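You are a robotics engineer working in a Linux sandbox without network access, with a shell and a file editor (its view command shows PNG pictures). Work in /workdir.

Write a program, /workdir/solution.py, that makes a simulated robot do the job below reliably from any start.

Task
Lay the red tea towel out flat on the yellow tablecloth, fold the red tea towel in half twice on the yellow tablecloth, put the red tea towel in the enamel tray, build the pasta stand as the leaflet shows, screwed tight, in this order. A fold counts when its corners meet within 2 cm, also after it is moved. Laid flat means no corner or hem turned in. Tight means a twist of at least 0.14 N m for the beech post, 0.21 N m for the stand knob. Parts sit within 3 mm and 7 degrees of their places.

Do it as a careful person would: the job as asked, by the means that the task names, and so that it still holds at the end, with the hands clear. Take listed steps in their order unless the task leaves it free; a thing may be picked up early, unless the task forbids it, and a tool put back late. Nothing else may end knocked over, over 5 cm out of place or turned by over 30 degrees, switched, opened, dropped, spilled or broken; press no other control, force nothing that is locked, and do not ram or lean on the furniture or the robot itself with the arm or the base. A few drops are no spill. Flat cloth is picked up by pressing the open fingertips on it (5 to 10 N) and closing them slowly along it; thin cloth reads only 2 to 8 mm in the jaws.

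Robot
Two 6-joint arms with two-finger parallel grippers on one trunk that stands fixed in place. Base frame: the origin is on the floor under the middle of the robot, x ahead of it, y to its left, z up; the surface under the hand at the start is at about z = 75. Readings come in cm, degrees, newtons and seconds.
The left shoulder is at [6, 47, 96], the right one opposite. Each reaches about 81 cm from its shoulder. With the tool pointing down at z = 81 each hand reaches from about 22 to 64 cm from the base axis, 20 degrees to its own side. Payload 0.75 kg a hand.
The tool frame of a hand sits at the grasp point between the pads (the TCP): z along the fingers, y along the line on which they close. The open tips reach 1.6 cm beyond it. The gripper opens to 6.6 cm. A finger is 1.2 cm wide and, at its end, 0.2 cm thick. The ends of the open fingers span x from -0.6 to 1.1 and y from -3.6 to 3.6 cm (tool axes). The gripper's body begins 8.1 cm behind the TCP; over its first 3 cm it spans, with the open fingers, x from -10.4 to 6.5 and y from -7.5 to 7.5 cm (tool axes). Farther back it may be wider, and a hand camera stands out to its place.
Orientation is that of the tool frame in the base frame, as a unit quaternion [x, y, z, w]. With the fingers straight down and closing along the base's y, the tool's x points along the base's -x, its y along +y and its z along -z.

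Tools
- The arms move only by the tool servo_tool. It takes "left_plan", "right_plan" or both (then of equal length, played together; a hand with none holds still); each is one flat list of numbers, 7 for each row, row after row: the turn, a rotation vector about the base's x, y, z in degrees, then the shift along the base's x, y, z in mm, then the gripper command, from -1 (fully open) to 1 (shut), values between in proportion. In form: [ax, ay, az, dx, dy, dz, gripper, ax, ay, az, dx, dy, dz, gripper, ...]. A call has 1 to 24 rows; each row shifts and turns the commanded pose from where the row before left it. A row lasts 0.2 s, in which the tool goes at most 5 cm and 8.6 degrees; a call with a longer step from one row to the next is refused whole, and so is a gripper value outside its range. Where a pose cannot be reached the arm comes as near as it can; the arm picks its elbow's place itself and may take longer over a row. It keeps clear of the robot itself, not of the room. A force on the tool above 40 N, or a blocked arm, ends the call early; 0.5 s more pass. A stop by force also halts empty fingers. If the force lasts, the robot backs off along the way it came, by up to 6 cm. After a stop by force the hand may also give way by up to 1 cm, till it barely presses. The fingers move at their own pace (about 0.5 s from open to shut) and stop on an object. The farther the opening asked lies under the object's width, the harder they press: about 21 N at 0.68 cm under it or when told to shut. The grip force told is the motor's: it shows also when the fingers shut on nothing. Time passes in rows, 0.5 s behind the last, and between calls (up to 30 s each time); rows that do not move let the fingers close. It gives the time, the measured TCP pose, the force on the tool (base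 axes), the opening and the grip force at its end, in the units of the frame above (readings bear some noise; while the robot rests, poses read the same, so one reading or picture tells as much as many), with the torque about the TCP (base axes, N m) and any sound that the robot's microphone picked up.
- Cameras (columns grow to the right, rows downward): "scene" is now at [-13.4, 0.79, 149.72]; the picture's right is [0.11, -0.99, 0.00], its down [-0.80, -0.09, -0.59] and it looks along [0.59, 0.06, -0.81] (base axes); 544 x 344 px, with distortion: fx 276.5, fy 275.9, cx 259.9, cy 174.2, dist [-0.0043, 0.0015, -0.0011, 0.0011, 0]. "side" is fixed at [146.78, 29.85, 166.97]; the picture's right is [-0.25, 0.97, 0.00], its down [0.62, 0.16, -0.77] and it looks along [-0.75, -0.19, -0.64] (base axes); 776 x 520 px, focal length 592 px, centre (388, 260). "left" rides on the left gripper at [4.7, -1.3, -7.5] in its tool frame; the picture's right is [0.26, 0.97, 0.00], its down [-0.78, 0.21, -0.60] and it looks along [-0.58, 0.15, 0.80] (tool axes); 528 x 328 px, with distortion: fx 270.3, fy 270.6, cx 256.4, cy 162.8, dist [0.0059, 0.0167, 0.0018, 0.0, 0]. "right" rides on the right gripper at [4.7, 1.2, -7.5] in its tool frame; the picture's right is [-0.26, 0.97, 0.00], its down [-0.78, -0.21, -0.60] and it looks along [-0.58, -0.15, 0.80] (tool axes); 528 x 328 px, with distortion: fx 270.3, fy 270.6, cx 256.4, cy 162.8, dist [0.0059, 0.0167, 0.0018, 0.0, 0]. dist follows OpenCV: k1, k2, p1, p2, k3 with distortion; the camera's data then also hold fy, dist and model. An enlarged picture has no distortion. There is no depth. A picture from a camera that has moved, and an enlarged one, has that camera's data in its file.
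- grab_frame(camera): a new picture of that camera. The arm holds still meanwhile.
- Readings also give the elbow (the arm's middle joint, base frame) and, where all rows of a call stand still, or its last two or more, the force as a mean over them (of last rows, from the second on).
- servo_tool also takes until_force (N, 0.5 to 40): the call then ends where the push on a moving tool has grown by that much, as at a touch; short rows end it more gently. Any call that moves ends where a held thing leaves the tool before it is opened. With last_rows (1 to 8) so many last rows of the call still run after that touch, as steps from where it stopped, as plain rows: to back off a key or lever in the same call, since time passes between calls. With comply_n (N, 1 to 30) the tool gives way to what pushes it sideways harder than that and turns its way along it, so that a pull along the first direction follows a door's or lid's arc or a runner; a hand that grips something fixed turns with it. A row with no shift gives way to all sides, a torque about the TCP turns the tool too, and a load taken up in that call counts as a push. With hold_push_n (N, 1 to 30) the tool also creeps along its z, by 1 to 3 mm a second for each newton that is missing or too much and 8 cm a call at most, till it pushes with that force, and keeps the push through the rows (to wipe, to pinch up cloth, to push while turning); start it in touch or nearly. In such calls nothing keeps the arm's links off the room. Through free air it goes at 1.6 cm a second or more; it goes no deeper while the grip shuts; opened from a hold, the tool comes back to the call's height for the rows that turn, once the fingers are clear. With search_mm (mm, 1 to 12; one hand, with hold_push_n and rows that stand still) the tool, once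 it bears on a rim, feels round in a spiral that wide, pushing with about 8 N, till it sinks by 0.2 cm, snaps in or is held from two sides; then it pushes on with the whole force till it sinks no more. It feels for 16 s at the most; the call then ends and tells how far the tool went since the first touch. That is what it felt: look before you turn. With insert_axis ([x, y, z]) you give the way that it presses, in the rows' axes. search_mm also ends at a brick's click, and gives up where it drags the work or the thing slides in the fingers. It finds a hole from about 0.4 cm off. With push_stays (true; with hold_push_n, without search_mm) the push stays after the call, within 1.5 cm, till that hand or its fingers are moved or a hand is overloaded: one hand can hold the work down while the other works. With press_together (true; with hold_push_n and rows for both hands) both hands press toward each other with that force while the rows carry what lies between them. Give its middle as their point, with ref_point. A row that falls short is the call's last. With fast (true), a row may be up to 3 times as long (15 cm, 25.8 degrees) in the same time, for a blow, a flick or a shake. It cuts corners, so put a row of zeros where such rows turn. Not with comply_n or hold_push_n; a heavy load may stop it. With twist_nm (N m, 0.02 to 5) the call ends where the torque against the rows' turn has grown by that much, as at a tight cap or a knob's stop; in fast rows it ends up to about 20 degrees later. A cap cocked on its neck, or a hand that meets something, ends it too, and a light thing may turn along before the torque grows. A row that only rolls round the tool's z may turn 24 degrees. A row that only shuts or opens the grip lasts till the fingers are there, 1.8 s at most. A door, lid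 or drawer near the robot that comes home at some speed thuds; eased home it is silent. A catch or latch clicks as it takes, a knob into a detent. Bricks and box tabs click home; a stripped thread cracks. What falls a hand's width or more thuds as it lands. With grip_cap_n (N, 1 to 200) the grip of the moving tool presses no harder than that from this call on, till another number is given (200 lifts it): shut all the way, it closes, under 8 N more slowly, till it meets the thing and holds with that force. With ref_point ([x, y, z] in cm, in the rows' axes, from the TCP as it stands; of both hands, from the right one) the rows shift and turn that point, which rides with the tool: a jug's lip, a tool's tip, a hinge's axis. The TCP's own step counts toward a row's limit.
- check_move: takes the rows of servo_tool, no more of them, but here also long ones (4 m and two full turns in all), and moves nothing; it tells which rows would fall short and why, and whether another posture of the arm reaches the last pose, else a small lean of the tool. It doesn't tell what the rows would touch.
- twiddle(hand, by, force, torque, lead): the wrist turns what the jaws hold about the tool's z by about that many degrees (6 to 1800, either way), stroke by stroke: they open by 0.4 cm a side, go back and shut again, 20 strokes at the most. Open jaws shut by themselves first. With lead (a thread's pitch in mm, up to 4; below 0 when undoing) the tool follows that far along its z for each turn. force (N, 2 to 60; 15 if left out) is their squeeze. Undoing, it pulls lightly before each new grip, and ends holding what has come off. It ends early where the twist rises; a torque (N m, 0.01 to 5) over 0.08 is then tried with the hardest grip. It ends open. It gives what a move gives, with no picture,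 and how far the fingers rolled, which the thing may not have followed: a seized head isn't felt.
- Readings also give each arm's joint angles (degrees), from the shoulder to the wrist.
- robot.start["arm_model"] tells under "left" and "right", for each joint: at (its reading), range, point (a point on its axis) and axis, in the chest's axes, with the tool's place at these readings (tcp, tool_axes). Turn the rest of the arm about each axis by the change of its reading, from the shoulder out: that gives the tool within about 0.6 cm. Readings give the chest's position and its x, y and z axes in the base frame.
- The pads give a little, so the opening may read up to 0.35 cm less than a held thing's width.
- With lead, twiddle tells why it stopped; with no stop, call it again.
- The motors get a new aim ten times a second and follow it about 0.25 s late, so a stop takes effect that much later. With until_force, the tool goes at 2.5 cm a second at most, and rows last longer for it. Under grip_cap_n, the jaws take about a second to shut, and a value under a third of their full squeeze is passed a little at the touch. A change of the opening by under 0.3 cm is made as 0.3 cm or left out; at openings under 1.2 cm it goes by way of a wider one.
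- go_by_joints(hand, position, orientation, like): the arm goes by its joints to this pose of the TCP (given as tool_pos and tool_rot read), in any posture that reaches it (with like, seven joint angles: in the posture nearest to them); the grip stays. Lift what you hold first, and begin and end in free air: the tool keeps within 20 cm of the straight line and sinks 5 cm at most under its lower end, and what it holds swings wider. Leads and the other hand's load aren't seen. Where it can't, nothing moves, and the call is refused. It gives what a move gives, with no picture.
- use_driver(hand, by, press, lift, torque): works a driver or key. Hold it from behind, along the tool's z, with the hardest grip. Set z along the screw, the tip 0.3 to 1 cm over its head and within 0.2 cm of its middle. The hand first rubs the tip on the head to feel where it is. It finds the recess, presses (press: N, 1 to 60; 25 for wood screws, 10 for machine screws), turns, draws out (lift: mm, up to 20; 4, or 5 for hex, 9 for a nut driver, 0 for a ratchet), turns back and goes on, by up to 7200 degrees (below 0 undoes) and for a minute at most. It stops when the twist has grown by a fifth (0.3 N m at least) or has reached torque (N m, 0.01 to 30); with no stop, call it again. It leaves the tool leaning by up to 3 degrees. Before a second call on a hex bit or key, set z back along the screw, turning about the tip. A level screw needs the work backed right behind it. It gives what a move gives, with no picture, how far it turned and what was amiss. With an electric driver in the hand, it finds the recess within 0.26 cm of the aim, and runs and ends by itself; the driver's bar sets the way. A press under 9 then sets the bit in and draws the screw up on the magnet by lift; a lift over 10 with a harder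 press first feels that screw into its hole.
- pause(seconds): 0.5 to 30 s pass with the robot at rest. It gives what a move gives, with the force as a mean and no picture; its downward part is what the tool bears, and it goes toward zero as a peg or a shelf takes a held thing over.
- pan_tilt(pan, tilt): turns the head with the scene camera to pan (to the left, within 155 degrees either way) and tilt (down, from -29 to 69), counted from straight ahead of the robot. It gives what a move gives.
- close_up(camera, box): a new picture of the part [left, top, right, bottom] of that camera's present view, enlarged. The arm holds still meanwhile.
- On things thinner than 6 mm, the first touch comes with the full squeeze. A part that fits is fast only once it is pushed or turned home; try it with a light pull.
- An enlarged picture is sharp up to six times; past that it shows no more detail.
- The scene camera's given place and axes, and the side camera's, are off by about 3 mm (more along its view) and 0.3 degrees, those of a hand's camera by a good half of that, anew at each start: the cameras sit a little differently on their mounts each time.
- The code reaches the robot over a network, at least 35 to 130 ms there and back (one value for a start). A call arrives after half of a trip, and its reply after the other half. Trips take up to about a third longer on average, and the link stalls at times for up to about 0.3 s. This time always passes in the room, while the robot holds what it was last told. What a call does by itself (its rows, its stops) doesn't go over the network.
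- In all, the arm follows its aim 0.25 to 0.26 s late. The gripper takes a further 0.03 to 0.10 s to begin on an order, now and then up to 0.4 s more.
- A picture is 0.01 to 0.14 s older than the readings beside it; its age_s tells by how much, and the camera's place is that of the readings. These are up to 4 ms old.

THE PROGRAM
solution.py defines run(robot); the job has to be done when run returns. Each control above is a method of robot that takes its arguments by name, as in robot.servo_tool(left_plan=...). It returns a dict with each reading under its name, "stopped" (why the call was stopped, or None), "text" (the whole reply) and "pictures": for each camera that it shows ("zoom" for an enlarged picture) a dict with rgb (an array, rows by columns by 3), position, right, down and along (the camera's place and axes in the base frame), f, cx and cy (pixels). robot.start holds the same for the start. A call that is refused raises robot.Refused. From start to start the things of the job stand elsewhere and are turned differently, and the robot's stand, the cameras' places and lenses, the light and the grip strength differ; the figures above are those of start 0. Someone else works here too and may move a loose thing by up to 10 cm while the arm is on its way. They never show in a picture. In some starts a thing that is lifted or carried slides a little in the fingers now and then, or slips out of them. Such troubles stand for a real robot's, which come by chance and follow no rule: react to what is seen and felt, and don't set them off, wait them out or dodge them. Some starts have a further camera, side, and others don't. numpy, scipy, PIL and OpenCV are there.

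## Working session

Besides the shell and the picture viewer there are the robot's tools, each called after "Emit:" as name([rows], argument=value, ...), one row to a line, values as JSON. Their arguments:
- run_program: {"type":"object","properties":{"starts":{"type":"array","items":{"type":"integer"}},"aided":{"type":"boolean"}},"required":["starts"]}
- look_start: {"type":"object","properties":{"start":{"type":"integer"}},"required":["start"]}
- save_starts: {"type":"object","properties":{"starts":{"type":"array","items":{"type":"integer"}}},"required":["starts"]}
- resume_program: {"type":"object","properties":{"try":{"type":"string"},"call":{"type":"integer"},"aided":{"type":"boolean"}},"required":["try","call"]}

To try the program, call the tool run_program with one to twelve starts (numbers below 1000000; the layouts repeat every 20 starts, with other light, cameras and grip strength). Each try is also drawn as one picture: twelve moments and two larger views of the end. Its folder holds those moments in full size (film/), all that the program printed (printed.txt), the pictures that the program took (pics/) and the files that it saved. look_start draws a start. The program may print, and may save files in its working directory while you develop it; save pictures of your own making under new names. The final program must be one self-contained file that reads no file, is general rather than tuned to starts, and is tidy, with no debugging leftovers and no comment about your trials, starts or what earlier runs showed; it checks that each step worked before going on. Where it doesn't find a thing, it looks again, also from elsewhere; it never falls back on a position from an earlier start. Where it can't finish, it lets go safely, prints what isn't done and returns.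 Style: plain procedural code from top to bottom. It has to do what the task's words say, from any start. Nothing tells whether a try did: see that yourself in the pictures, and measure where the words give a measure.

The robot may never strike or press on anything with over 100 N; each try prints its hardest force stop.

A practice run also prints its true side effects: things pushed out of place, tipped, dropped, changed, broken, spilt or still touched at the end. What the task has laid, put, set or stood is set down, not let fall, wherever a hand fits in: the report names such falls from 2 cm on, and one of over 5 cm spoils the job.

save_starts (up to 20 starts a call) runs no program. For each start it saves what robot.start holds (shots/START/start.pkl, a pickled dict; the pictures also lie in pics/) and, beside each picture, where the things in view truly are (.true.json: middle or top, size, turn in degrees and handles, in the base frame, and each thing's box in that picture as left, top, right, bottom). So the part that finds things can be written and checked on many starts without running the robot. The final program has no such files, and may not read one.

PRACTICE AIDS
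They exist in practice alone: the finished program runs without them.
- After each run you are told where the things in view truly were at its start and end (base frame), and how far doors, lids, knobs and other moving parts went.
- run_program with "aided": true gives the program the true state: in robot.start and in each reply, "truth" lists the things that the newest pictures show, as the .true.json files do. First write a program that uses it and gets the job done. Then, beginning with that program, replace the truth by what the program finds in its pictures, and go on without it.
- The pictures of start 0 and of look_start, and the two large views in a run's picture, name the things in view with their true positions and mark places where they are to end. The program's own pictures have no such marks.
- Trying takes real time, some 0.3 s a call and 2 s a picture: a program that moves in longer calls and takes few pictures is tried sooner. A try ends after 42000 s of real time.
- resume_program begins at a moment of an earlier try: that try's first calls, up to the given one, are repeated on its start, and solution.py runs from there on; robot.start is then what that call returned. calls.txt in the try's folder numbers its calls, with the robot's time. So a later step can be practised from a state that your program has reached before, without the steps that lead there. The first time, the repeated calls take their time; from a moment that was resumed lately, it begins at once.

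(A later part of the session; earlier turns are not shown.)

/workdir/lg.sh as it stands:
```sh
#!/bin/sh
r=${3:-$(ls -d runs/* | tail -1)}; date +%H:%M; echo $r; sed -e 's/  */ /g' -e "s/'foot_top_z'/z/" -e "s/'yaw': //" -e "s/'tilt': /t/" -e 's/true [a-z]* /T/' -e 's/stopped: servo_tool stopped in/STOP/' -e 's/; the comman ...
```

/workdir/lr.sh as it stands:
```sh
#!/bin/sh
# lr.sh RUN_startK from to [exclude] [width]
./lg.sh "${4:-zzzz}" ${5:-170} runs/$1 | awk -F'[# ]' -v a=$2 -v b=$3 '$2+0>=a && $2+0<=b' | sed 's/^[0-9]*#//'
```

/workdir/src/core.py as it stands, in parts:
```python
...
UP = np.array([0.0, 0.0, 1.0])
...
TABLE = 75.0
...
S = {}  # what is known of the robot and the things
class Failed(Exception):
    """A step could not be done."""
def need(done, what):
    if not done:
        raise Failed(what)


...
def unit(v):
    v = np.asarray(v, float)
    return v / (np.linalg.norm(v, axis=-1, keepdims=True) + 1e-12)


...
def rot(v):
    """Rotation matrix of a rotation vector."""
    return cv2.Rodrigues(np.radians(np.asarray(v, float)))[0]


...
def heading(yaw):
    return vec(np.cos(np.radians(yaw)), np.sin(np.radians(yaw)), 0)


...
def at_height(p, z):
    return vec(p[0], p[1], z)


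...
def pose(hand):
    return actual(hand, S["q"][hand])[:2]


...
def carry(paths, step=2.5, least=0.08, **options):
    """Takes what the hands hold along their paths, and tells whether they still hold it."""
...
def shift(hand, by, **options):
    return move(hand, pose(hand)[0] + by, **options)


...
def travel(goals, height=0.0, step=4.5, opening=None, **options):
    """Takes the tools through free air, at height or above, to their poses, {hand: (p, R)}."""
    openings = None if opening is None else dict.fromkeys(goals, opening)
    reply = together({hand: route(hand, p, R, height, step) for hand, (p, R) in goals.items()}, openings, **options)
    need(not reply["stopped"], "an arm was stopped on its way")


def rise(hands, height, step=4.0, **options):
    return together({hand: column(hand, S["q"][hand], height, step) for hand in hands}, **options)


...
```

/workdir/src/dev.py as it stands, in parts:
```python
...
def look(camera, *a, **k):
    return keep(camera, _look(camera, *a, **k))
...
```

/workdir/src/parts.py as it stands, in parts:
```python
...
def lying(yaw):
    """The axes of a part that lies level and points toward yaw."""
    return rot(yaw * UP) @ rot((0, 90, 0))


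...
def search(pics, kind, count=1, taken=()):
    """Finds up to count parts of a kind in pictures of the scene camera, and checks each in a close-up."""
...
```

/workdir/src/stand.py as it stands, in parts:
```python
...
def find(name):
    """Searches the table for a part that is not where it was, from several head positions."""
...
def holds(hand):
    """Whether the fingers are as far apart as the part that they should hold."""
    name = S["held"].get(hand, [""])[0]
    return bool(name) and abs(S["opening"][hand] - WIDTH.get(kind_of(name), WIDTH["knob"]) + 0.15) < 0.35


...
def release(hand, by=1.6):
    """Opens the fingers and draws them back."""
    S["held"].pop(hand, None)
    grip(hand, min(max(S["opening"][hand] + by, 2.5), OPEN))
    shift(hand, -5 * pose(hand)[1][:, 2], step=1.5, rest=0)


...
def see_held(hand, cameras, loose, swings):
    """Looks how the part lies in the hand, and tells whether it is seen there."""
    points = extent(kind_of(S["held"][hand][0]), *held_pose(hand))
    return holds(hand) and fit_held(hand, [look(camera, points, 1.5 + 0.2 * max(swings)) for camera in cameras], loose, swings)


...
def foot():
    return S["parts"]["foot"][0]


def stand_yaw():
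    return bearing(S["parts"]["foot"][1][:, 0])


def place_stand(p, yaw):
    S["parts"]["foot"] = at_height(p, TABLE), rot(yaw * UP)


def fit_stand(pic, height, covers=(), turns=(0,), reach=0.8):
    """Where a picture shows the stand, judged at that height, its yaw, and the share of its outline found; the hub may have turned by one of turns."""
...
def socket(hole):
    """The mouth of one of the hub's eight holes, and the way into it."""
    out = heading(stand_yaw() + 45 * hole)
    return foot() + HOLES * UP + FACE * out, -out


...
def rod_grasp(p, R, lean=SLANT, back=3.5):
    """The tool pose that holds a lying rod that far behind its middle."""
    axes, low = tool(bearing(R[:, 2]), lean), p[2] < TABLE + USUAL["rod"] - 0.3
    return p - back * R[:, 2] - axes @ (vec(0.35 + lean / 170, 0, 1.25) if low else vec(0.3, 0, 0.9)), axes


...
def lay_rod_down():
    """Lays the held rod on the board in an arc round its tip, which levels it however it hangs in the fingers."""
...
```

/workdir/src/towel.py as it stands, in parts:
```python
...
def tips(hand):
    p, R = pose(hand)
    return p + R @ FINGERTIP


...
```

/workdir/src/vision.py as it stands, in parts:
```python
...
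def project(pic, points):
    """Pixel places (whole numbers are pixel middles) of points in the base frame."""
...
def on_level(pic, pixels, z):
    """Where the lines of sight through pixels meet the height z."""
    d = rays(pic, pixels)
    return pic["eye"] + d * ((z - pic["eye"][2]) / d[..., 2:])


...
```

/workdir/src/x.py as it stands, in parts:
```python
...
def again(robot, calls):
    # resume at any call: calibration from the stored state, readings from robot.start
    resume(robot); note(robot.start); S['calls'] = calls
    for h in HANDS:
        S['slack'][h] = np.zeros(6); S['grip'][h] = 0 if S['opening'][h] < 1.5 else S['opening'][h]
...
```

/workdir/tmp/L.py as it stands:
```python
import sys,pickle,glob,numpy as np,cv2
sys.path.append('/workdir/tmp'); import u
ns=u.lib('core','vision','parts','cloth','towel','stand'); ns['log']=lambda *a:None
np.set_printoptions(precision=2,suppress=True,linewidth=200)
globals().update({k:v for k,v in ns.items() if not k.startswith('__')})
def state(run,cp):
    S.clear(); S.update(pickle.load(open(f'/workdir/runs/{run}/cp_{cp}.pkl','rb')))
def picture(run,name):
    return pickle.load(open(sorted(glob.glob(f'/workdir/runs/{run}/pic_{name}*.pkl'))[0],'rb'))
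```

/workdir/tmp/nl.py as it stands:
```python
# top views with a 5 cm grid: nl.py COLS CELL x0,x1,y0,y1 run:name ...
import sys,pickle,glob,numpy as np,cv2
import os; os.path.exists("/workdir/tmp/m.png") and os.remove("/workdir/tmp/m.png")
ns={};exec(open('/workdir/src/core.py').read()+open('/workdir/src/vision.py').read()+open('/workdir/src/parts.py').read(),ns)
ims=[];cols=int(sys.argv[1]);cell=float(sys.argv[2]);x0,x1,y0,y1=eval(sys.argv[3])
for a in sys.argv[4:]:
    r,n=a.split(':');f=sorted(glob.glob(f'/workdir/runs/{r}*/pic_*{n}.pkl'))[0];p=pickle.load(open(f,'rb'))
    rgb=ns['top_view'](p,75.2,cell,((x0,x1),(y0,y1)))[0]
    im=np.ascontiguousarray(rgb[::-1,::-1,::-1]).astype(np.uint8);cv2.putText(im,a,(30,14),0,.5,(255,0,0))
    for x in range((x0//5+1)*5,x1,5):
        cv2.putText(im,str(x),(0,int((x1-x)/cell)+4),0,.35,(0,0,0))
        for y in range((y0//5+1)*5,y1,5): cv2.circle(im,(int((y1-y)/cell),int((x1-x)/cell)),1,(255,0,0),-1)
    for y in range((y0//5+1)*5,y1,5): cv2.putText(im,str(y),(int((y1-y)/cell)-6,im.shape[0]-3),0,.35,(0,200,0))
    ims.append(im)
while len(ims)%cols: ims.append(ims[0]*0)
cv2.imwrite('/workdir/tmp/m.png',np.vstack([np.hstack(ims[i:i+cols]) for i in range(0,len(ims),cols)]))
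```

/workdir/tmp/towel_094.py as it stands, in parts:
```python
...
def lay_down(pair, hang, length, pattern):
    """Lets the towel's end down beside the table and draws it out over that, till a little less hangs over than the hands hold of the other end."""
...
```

```bash
cd /workdir && cat > tmp/e.py <<'E'
import sys; sys.path.append('tmp'); from ed import F
with F('stand') as f:
    f.fn('lay_rod_down','')
    f.rep('''def outward(hand, p):''','''def lay_down(p, R, length):
    """The right hand lays its long part down, ending at that pose; an arc round the part's far end levels it however it hangs in the fingers."""
    name, way = S["held"]["right"][0], unit(at_height(-R[:, 0], 0))
    arc = [(p + length * (1 - heading(a)[0]) * way + (0.3 + length * heading(a)[1]) * UP, rot(-a / 4 * R[:, 1]) @ R) for a in range(80, -1, -20)]
    travel({"right": arc[0]})
    carry({"right": arc[1:]}, 1.5)
    release("right")
    find(name)


def outward(hand, p):''')
    f.rep('''        lay_rod_down()
        find(name)
''','''        shift("right", -8 * inward - 10 * UP, rest=0)
        lay_down(*rod_grasp(S["spare"] + 0.5 * UP, lying(outward("right", S["spare"])), 35), 11)
''')
    f.rep('''    (mouth, inward), name = socket(hole), S["held"]["right"][0]
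''','''    mouth, inward = socket(hole)
''')
    f.rep('''        rise(["right"], TABLE + 12, 2.5)
''','''        S["cradle"] = pose("right")
        rise(["right"], TABLE + 12, 2.5)
''')
    f.rep('''    see_held("right", ["scene"], (0.5, 0.1, 0.2, 0.5, 3, 0.5), (0, 4, -4, 8, -8, 12, 16, 20))
''','''    if not see_held("right", ["scene"], (0.5, 0.1, 0.2, 0.5, 3, 0.5), (0, 4, -4, 8, -8, 12, 16, 20)) and holds("right"):
        lay_down(*S["cradle"], 16.5)
    need(holds("right"), "the post has slipped in the fingers")
''')
    f.rep('''    see_held("right", ["left", "scene"], (0.4, 0.4, 0.4, 2, 3, 2), (0, -3, 3))
''','''    need(see_held("right", ["left", "scene"], (0.4, 0.4, 0.4, 2, 3, 2), (0, -3, 3)), "the post is not seen in the right hand")
''')
    f.rep('''    seen = False
    for camera, margin, turns, reach in (("scene", 7, (0, -9, 9, -18, 18), 1.8), ("left", 7, (0,), 0.4)):
        p, yaw, share = fit_stand(look(camera, [foot() + 2 * UP, foot() + (height - 3) * UP], margin), height, (), turns, reach)
        if share > 0.5:
            place_stand(p, yaw)
            seen = True
    need(seen, "the stand is not seen")
''','''    seen = False
    for camera, turns, reach in (("scene", (0, -9, 9, -18, 18), 1.8), ("left", (0,), 0.4)):
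        p, yaw, share = fit_stand(look(camera, [foot() + 2 * UP, foot() + (height - 3) * UP], 7), height, (), turns, reach)
        if share > 0.5:
            place_stand(p, yaw)
            seen = True
    need_stand(seen)
''')
    f.rep('''def spot_stand(height):''','''def need_stand(seen):
    """If the stand is not seen at its place, looks for its foot round about, and has the step begin again."""
    if not seen:
        for p, _ in search([look("scene", foot(), 22)], "foot"):
            place_stand(on_level(S["lens"]["scene"], project(S["lens"]["scene"], p), TABLE), stand_yaw())
        raise Failed("the stand is not where it was")


def spot_stand(height):''')
    f.rep('''    need(holds(hand) and len(pics) > 1 and''','''    need_stand(pics)
    need(holds(hand) and len(pics) > 1 and''')
    f.rep('''    need(share > 0.45, "the stand is not seen")
''','''    need_stand(share > 0.45)
''')
    f.rep('''    S["handy"] = S["parts"]["hub"][0]
''','''    for name in {"foot", "hub"} - set(S["parts"]):
        find(name)
    S["spare"], S["handy"] = foot(), S["parts"]["hub"][0]  # places on the board that come free
''')
with F('main') as f:
    f.rep('''            if S["grip"][hand] < S["opening"][hand] - 0.08 and tips(hand)[2] > TABLE + 2:''','''            if S["grip"][hand] < S["opening"][hand] - 0.08 and tips(hand)[2] > TABLE + 2 and S["held"].get(hand, [""])[0] != "stand":''')
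E
python3 tmp/e.py; grep -h "^.\{0,20\} *stand None" runs/148_start1{20,22,24,25,26,27,29,40}/log.txt | awk '{print $NF}' | sort -n | awk '{a[NR]=$1} END{print NR,a[1],a[3],a[10],a[30],a[int(NR/2)]}'; ./lr.sh 148_start120 200 236 'bear\|exact' 200
```

```text
489 0.68 0.76 0.79 0.82 0.91
202 seen 22.2 30.4 67.9 | 20.8 31.1 67.8 | 42.4 29.9 75.7 | 42.6 30.1 75.1 | open 0.41 top 76.9 seen (21.5 13.4) (40.5 12.7) (42.1 30.5) (21.8 32.2)
202 out -5.08 [39.06 13.2 75.] 0.64 57.61
202 planned [41.15 14.2 41.95 27.33]
204 vacated 0.0
205 edge off right -0.0 93
206 edge off left 0.18 90
208 pressed left [40.2 27.5 75.] t1.23 o4.97 F[-5.6 3.6 10.3] right [40.2 14.4 75.6] t1.08 o4.88 F[-7.2 -9.6 5.1]
210 shut left [38.4 27.5 75.1] t0.50 o0.92 F[8.8 -2.4 10.2] right [39. 14.7 75.6] t0.17 o0.31 F[9.3 8.2 8.1]
213 pinched left [38.1 27.6 75.6] t0.96 o0.9 F[2.2 -2.1 -4.] right [38.3 14.8 75.7] t0.38 o0.31 F[6.3 8.8 -1.1]
213 pinched 22.2 30.2 67.8 | 20.7 30.4 67.8 | 39.2 27.9 77.7 | 39.4 29.6 75.3 | open 0.37 top 77.7 
213 lean 41.97
217 checkpoint drawn2
218 seen 26.3 33.0 75.1 | 26.5 33.5 75.4 | 43.3 28.4 86.1 | 43.6 30.1 83.6 | open 0.38 top 86.5 seen (21.9 14.7) (48.8 16.2) (49.8 33.0) (25.8 33.9)
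218 drawn left [42.4 28.1 84.] t-0.12 o0.88 F[6.2 -3.5 -2.1] right [42.2 15.2 85.1] t-18.54 o0.31 F[-1.3 0. 1.5]
218 drawn 26.3 33.0 75.1 | 26.5 33.5 75.4 | 43.3 28.4 86.1 | 43.6 30.1 83.6 | open 0.38 top 86.5 
218 ERR drawn W3.0 01:0.6(-0.2,-0.5,-0.3) 32:3.0(0.3,1.7,-2.5)
218 near [22.51 15.47 26.21 33.99] span 13.01
221 SWING [7.8 7.8] edge [-1.66 -0.38] excess [-0.17 0.44] along [7.86 6.54]
221 low left [31.7 29.9 76.5] t8.78 o0.88 F[-3.8 -0.2 1.1] right [29.2 17. 76.3] t8.87 o0.31 F[-3.8 -6.9 2.2]
221 low 26.7 33.4 75.1 | 26.9 33.9 75.8 | 33.1 30.1 78.5 | 33.1 31.4 75.9 | open 0.27 top 78.7 
224 seen 26.7 33.4 75.1 | 26.9 34.0 75.4 | 35.8 29.4 78.3 | 35.8 31.1 75.9 | open 0.27 top 78.3 seen (20.8 17.1) (33.9 13.0) (40.3 31.3) (25.9 33.6)
224 ERR released W10.4 01:0.7(-0.2,-0.6,-0.3) 03:9.4(-9.1,2.3,-0.8) 02:10.4(-9.1,3.9,-3.2)
224 checkpoint released
226 vacated 0.0
229 ERR pressed W9.9 01:0.6(-0.2,-0.5,-0.3) 03:9.2(-8.9,2.4,-0.4) 02:9.9(-9.1,3.7,-1.1)
230 slid left [24.6 30.2 75.3] t15.13 o0.0 F[7. -2.2 9.4] right [24.8 16.7 75.7] t16.03 o0.0 F[7.4 8.6 7.]
230 slid 21.8 31.1 68.4 | 20.5 31.8 68.6 | 24.6 30.6 77.1 | 24.1 31.9 75.5 | open 0.16 top 77.4 
231 slid left [35.8 30.7 75.3] t0.77 o0.0 F[-5.1 1.3 5.9] right [35. 16.5 75.7] t0.55 o0.0 F[-8.4 -9.5 7.2]
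231 slid 26.0 31.9 75.1 | 26.1 32.5 75.3 | 35.4 30.9 77.1 | 35.3 32.2 75.5 | open 0.25 top 77.4 
232 checkpoint fold2
234 seen 26.1 31.8 75.1 | 26.2 32.1 75.3 | 35.8 30.8 77.7 | 35.5 31.9 75.8 | open 0.27 top 77.8 seen (24.5 13.5) (38.6 14.0) (39.7 33.1) (25.4 31.3)
234 packet [14.51 19.77]
234 ERR now W10.1 01:0.5(-0.1,-0.4,-0.2) 03:9.4(-9.4,-0.2,-0.7) 02:10.1(-9.7,1.0,-2.6)
235 rim [0.04, 0.263, 0.262]
235 tray (array([46.31, 60.59, 75.]), np.float64(0.4609167814254761))
```

```bash
cd /workdir
cat tmp/sw.py; BOX=18,70,4,56 python3 tmp/sw.py 8 0.3 "148_start121:flat\?" "148_start123:flat\?"
```

```text
# sw.py COLS CELL run ... : top views at the SWING / released / F lines
import sys,re,glob,subprocess
a=[]
for r in sys.argv[3:]:
    r,_,pat=r.partition(':');d=glob.glob(f'runs/{r}*')[0]
    for l in open(d+'/log.txt'):
        if re.search(pat or 'SWING|ERR released|ERR F[12]',l):
            n=int(re.search(r'#(\d+)',l)[1]);fs=[f for f in sorted(glob.glob(d+'/pic_*_scene.pkl')) if int(f[-14:-10])<=n];a.append(f'{r}:{fs[-1][-14:-4]}')
import os
subprocess.run(['python3','tmp/nl.py',sys.argv[1],sys.argv[2],os.environ.get('BOX','18,48,10,46')]+a)
```

View /workdir/tmp/m.png

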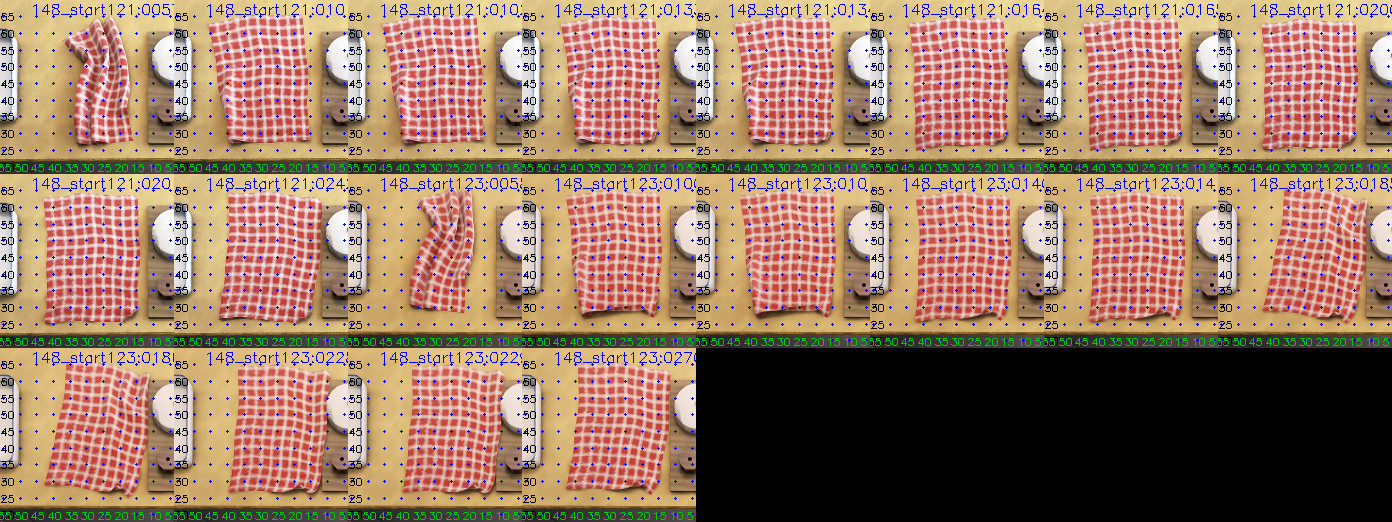

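```bash
cd /workdir && for s in 121 123; do ./lr.sh 148_start$s 57 280 | grep "flat?\|pinched l\|seen" | cut -c1-125 | grep -B1 "flat?\|pinched" | grep -v "^--" | uniq | awk '/flat/{if(p!=$0)print; next} /pinched/{print $1,$2,$8,$17;next} {if(l!=$3$4)print $1,$3,$4,$5,"|",$15,$16,$17,$20,$22; l=$3$4}' | cut -c1-70 | tr '\n' ';'; echo; done; BOX=21,37,8,26 python3 tmp/sw.py 7 0.09 "148_start121:AGAIN.*flat|FAILED.*flat" "148_start123:AGAIN.*flat|FAILED.*flat"
```

```text
57 28.2 16.1 75.1 | 27.2 29.4 75.1 0.52 78.7;57 flat? [0.6 11.2 6.42 11.4] 0.56 0.51;67 25.7 14.4 75.1 | 27.3 29.4 75.1 0.59 78.5;76 pinched o0.49 o0.25;101 28.0 15.1 75.8 | 27.2 35.5 76.0 0.97 77.4;101 flat? [0.44 -0.12 2.96 3.64] 0.41 0.92;102 flat? [0.39 -0.24 2.87 3.64] 0.47 0.92;111 pinched o1.15 o0.67;133 27.4 16.2 75.5 | 27.3 35.4 76.3 0.96 77.1;133 flat? [0.73 -0.29 3.1 3.7] 1.21 0.91;134 flat? [0.96 -0.26 3.15 3.71] 1.18 0.91;144 pinched o0.23 o0.36;164 27.4 16.1 75.4 | 25.3 41.8 75.1 1.0 76.4;164 flat? [0.67 -0.3 0.39 0.45] 1.67 0.97;165 flat? [0.59 -0.29 0.4 0.41] 1.65 0.97;175 pinched o0.34 o0.25;200 26.7 16.2 75.6 | 25.5 42.0 75.1 1.0 76.5;200 flat? [1.82 -0.35 0.6 2.16] 2.24 0.96;201 flat? [1.72 -0.55 0.6 2.16] 2.22 0.96;211 22.6 16.1 75.7 | 23.9 42.0 75.1 1.0 76.5;219 pinched o0.25 o0.29;242 26.0 16.6 75.7 | 26.7 42.1 75.1 1.0 76.2;242 flat? [0.49 -0.27 0.64 1.31] 1.45 0.96;
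58 28.5 21.1 75.1 | 30.3 34.1 75.1 0.51 78.6;58 flat? [0.16 11.9 5.71 11.47] 1.08 0.5;67 26.8 14.2 75.1 | 30.3 34.0 75.1 0.64 78.5;77 pinched o0.45 o0.25;100 27.2 16.4 75.1 | 27.5 34.9 75.1 0.93 77.7;100 flat? [3.03 0.02 3.75 5.43] 0.27 0.87;101 flat? [3.06 -0.05 2.59 5.75] 0.28 0.87;111 23.6 14.8 75.1 | 25.7 33.1 75.3 0.95 77.4;118 pinched o0.78 o0.3;140 26.2 16.8 75.1 | 25.9 42.0 75.8 1.0 76.8;140 flat? [4.55 -0.06 0.82 0.62] 0.26 0.94;141 flat? [4.66 -0.04 0.87 0.65] 0.28 0.94;151 22.1 16.6 75.1 | 24.1 42.0 75.8 1.0 76.8;160 pinched o1.18 o0.62;185 25.3 17.2 75.4 | 29.1 42.4 75.3 0.97 76.9;185 flat? [6.12 2.85 0.99 0.85] 0.23 0.91;186 flat? [6.11 2.87 0.94 0.85] 0.23 0.91;196 22.5 16.1 75.3 | 26.7 41.8 75.3 0.95 77.0;202 pinched o0.25 o0.23;228 25.9 14.6 76.8 | 26.9 39.2 75.5 0.98 76.8;228 flat? [4.43 0.81 0.99 0.74] 0.6 0.94;229 flat? [4.43 0.8 0.9 0.66] 0.64 0.94;239 23.8 15.6 75.3 | 24.1 41.5 75.3 1.0 76.7;246 pinched o0.25 o0.28;270 26.1 17.4 75.1 | 27.9 42.5 75.4 1.0 76.7;270 flat? [5.27 0.07 0.97 0.23] 0.28 0.93;
```

View /workdir/tmp/m.png

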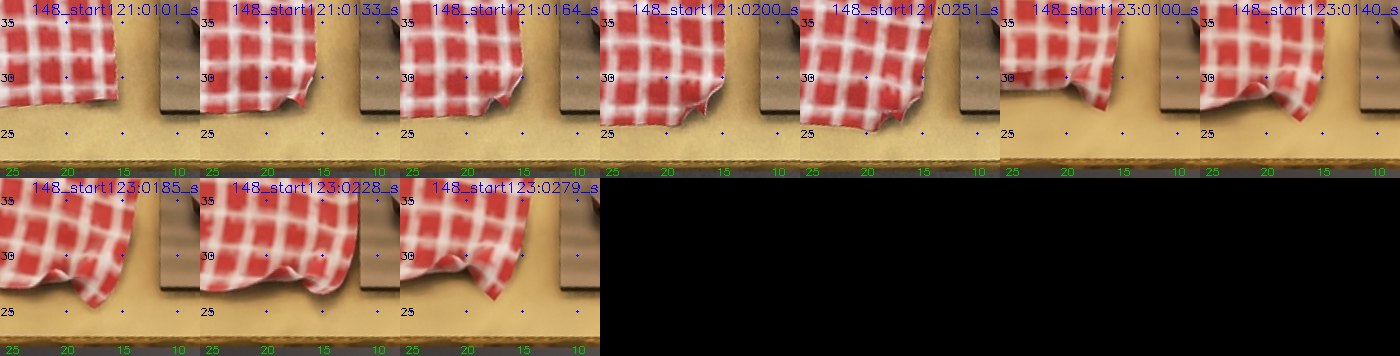

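```bash
cd /workdir
python3 tmp/ga.py 148 | cut -c1-170; cat tmp/ga.py | head -30; BOX=19,45,10,38 python3 tmp/sw.py 8 0.16 $(for s in 120 122 124 125 126 127 129 140; do echo "148_start$s:SWING.\[[67]"; done) $(for s in 120 122 124 125 126 127 129 140; do echo "148_start$s:point.fold2"; done)
```

```text
148s120 L: at 2.0 went 2.2 o 0.73 0.35 | R: at 1.7 went 1.6 o 0.77 0.77 held [5.31 3.72]
148s122 L: at 1.5 went 2.4 o 0.65 0.24 | R: at 1.3 went 1.8 o 0.24 0.24 held [5.79 3.96]
148s124 L: at 1.8 went 2.2 o 0.73 0.43 | R: at 1.7 went 1.7 o 0.73 0.73 held [4.86 3.53]
148s125 L: at 1.6 went 2.1 o 0.23 | R: at 1.7 went 1.5 o 0.23 held [5.61 2.8 ]
148s126 L: at 1.7 went 2.6 o 0.85 0.64 0.66 | R: at 1.7 went 2.2 o 0.81 0.23 0.23 held [6.76 3.14]
148s127 L: at 1.2 went 2.1 o 0.65 0.24 | R: at 1.5 went 1.5 o 0.24 0.24 held [6.63 2.44]
148s129 L: at 2.0 went 2.2 o 0.66 0.20 | R: at 1.6 went 1.5 o 0.66 0.66 held [5.29 3.18]
148s140 L: at 1.3 went 2.2 o 0.35 | R: at 1.7 went 1.3 o 0.22 held [5.21 2.81]
148s141 L: at 1.2 went 2.0 o 0.23 | R: at 1.4 went 1.6 o 0.23 held [6.54 2.69] 

148s120 L: at 1.8 went 2.1 o 0.92 0.90 | R: at 0.9 went 1.9 o 0.31 0.31 | 23 [-0.2 -0.2]->[-0.2 -1.7 2.4] 01 [0.2 0.5] held [7.86 6.54]
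148s122 L: at 1.5 went 2.5 o 0.84 0.27 | R: at 1.1 went 2.3 o 0.65 0.27 | 23 [0.7 0.5]->[0.1 0. 1.1] 01 [0.9 3.4] held [4.95 3.95]
148s124 L: at 1.6 went 2.3 o 0.35 0.32 | R: at 1.6 went 2.2 o 0.76 0.62 | 23 [-0.6 0.8]->[-0.4 0.8 3.5] 01 [0.3 2.5] held [6.67 3.07]
148s125 L: at 1.6 went 2.6 o 1.16 1.16 1.16 1.13 | R: at 1.7 went 2.2 o 0.72 0.72 0.72 0.70 | 23 [-0.6 2. ]->[0.9 1. 1.3] 01 [0.9 3.6] held [6.69 4.11]
148s126 L: at 1.4 went 2.2 o 0.27 0.26 | R: at 1.1 went 1.8 o 0.26 0.25 | 23 [-0.5 0.2]->[-0.2 -1.5 2.9] 01 [0.2 0.7] held [5.73 4.33]
148s127 L: at 1.3 went 2.3 o 1.10 0.36 0.32 | R: at 1.8 went 2.2 o 0.32 0.32 0.31 | 23 [-0.5 1.8]->[0.2 1.3 0.1] 01 [0.4 3.2] held [5.58 5.62]
148s129 L: at 1.3 went 2.2 o 0.66 0.27 | R: at 0.8 went 2.0 o 0.55 0.47 | 23 [-1.2 0.7]->[-0.4 0. 1.8] 01 [0.1 0. ] held [7.72 6.82]
148s140 L: at 1.0 went 2.1 o 0.46 0.37 | R: at 1.4 went 2.0 o 0.34 0.34 | 23 [-0.5 -0.3]->[ 0.8 -0.6 0.3] 01 [0.1 0.2] held [5.2 4.23] 

# gathers of the folds
import glob,re,sys,numpy as np
np.set_printoptions(precision=1,suppress=True,linewidth=200)
def C(l,k): return np.array(l.split(k)[1].split('open')[0].replace('|','').split(),float).reshape(4,3)
def H(l):
    v=[np.array(x.split(),float) for x in re.findall(r'\[([-\d. ]+)\]',l)]
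    return v[0],v[2],[float(o) for o in re.findall(r' o([\d.]+)',l)],v[1],v[3]
rows={1:[],2:[]}
for d in sorted(sum((glob.glob('/workdir/runs/%s*'%a) for a in sys.argv[1:]),[])):
    g=None
    for l in open(d+'/log.txt'):
        if '] seen ' in l: seen=C(l,'] seen ')
        if '] planned' in l: g=dict(plan=np.array(l.split('planned [')[1][:-2].split(),float),c=seen,o=[])
        if not g: continue
        if 'pressed left' in l: g['p']=H(l)
        elif 'p' in g and 'q' not in g and 'bear left' in l: g['o'].append(H(l)[2])
        if 'pinched left' in l: g['q']=H(l)
        elif '] pinched' in l: g['k']=C(l,'] pinched')
        if '] drawn' in l and 'left' not in l: g['d']=C(l,'] drawn')
        if 'SWING' in l: g['a']=l.split('along')[1].strip()
        if '] low ' in l and 'left' not in l:
            c,k,dd=g['c'],g['k'],g['d'];n=1 if np.linalg.norm(c[0]-c[1])>20 else 2;o=np.array(g['o'])
            s='%s L: at %.1f went %.1f o %s | R: at %.1f went %.1f o %s'%(d[14:17]+'s'+d.split('start')[1],g['plan'][2]-g['p'][0][0],g['p'][0][0]-g['q'][0][0],' '.join('%.2f'%x for x in o[:,0]),g['plan'][0]-g['p'][1][0],g['p'][1][0]-g['q'][1][0],' '.join('%.2f'%x for x in o[:,1]))
            if n==2: s+=' | 23 %s->%s 01 %s'%((c[2]-c[3])[:2],k[2]-k[3],(dd[1]-dd[0])[:2])
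            rows[n].append(s+' held '+g.get('a',''));g=None
for n in rows: print('\n'.join(re.sub(' +',' ',r) for r in rows[n]),'\n')
```

View /workdir/tmp/m.png

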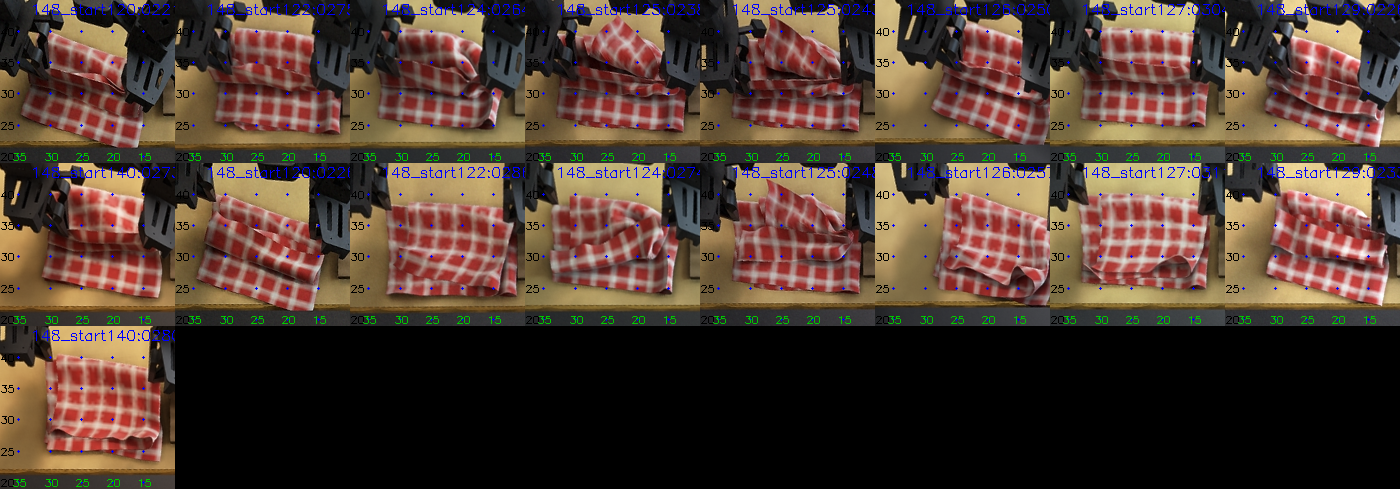

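```bash
cd /workdir && wc -l src/*.py
```

```text
   107 src/_e.py
   146 src/cloth.py
   417 src/core.py
    58 src/dev.py
    34 src/e1.py
    30 src/e10.py
    36 src/e11.py
    31 src/e12.py
    25 src/e13.py
    21 src/e14.py
    37 src/e15.py
    42 src/e16.py
    22 src/e17.py
    49 src/e18.py
    43 src/e19.py
    28 src/e2.py
    27 src/e20.py
    26 src/e21.py
     5 src/e22.py
    14 src/e23.py
     7 src/e24.py
     9 src/e25.py
     5 src/e26.py
    17 src/e27.py
     8 src/e28.py
    11 src/e29.py
    33 src/e3.py
    15 src/e30.py
    16 src/e31.py
     6 src/e32.py
    20 src/e33.py
     8 src/e34.py
    15 src/e35.py
     4 src/e36.py
     7 src/e37.py
    71 src/e38.py
    12 src/e39.py
    40 src/e4.py
     5 src/e40.py
    11 src/e41.py
     8 src/e42.py
    15 src/e43.py
     4 src/e44.py
     7 src/e45.py
     8 src/e46.py
     6 src/e47.py
    18 src/e48.py
    24 src/e49.py
    71 src/e5.py
    26 src/e50.py
    23 src/e51.py
    34 src/e52.py
    19 src/e53.py
     8 src/e54.py
     8 src/e55.py
     9 src/e56.py
    18 src/e57.py
    15 src/e58.py
    56 src/e6.py
    24 src/e7.py
    23 src/e8.py
    25 src/e9.py
    35 src/exp1.py
    26 src/exp2.py
    41 src/main.py
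   222 src/parts.py
    13 src/s1.py
     5 src/s10.py
     8 src/s2.py
    27 src/s3.py
     8 src/s4.py
    16 src/s5.py
    14 src/s6.py
    44 src/s7.py
    11 src/s8.py
    10 src/s9.py
   642 src/stand.py
     5 src/t1.py
    15 src/t2.py
    29 src/t3.py
   704 src/towel.py
   355 src/vision.py
    78 src/x.py
  4275 total
```

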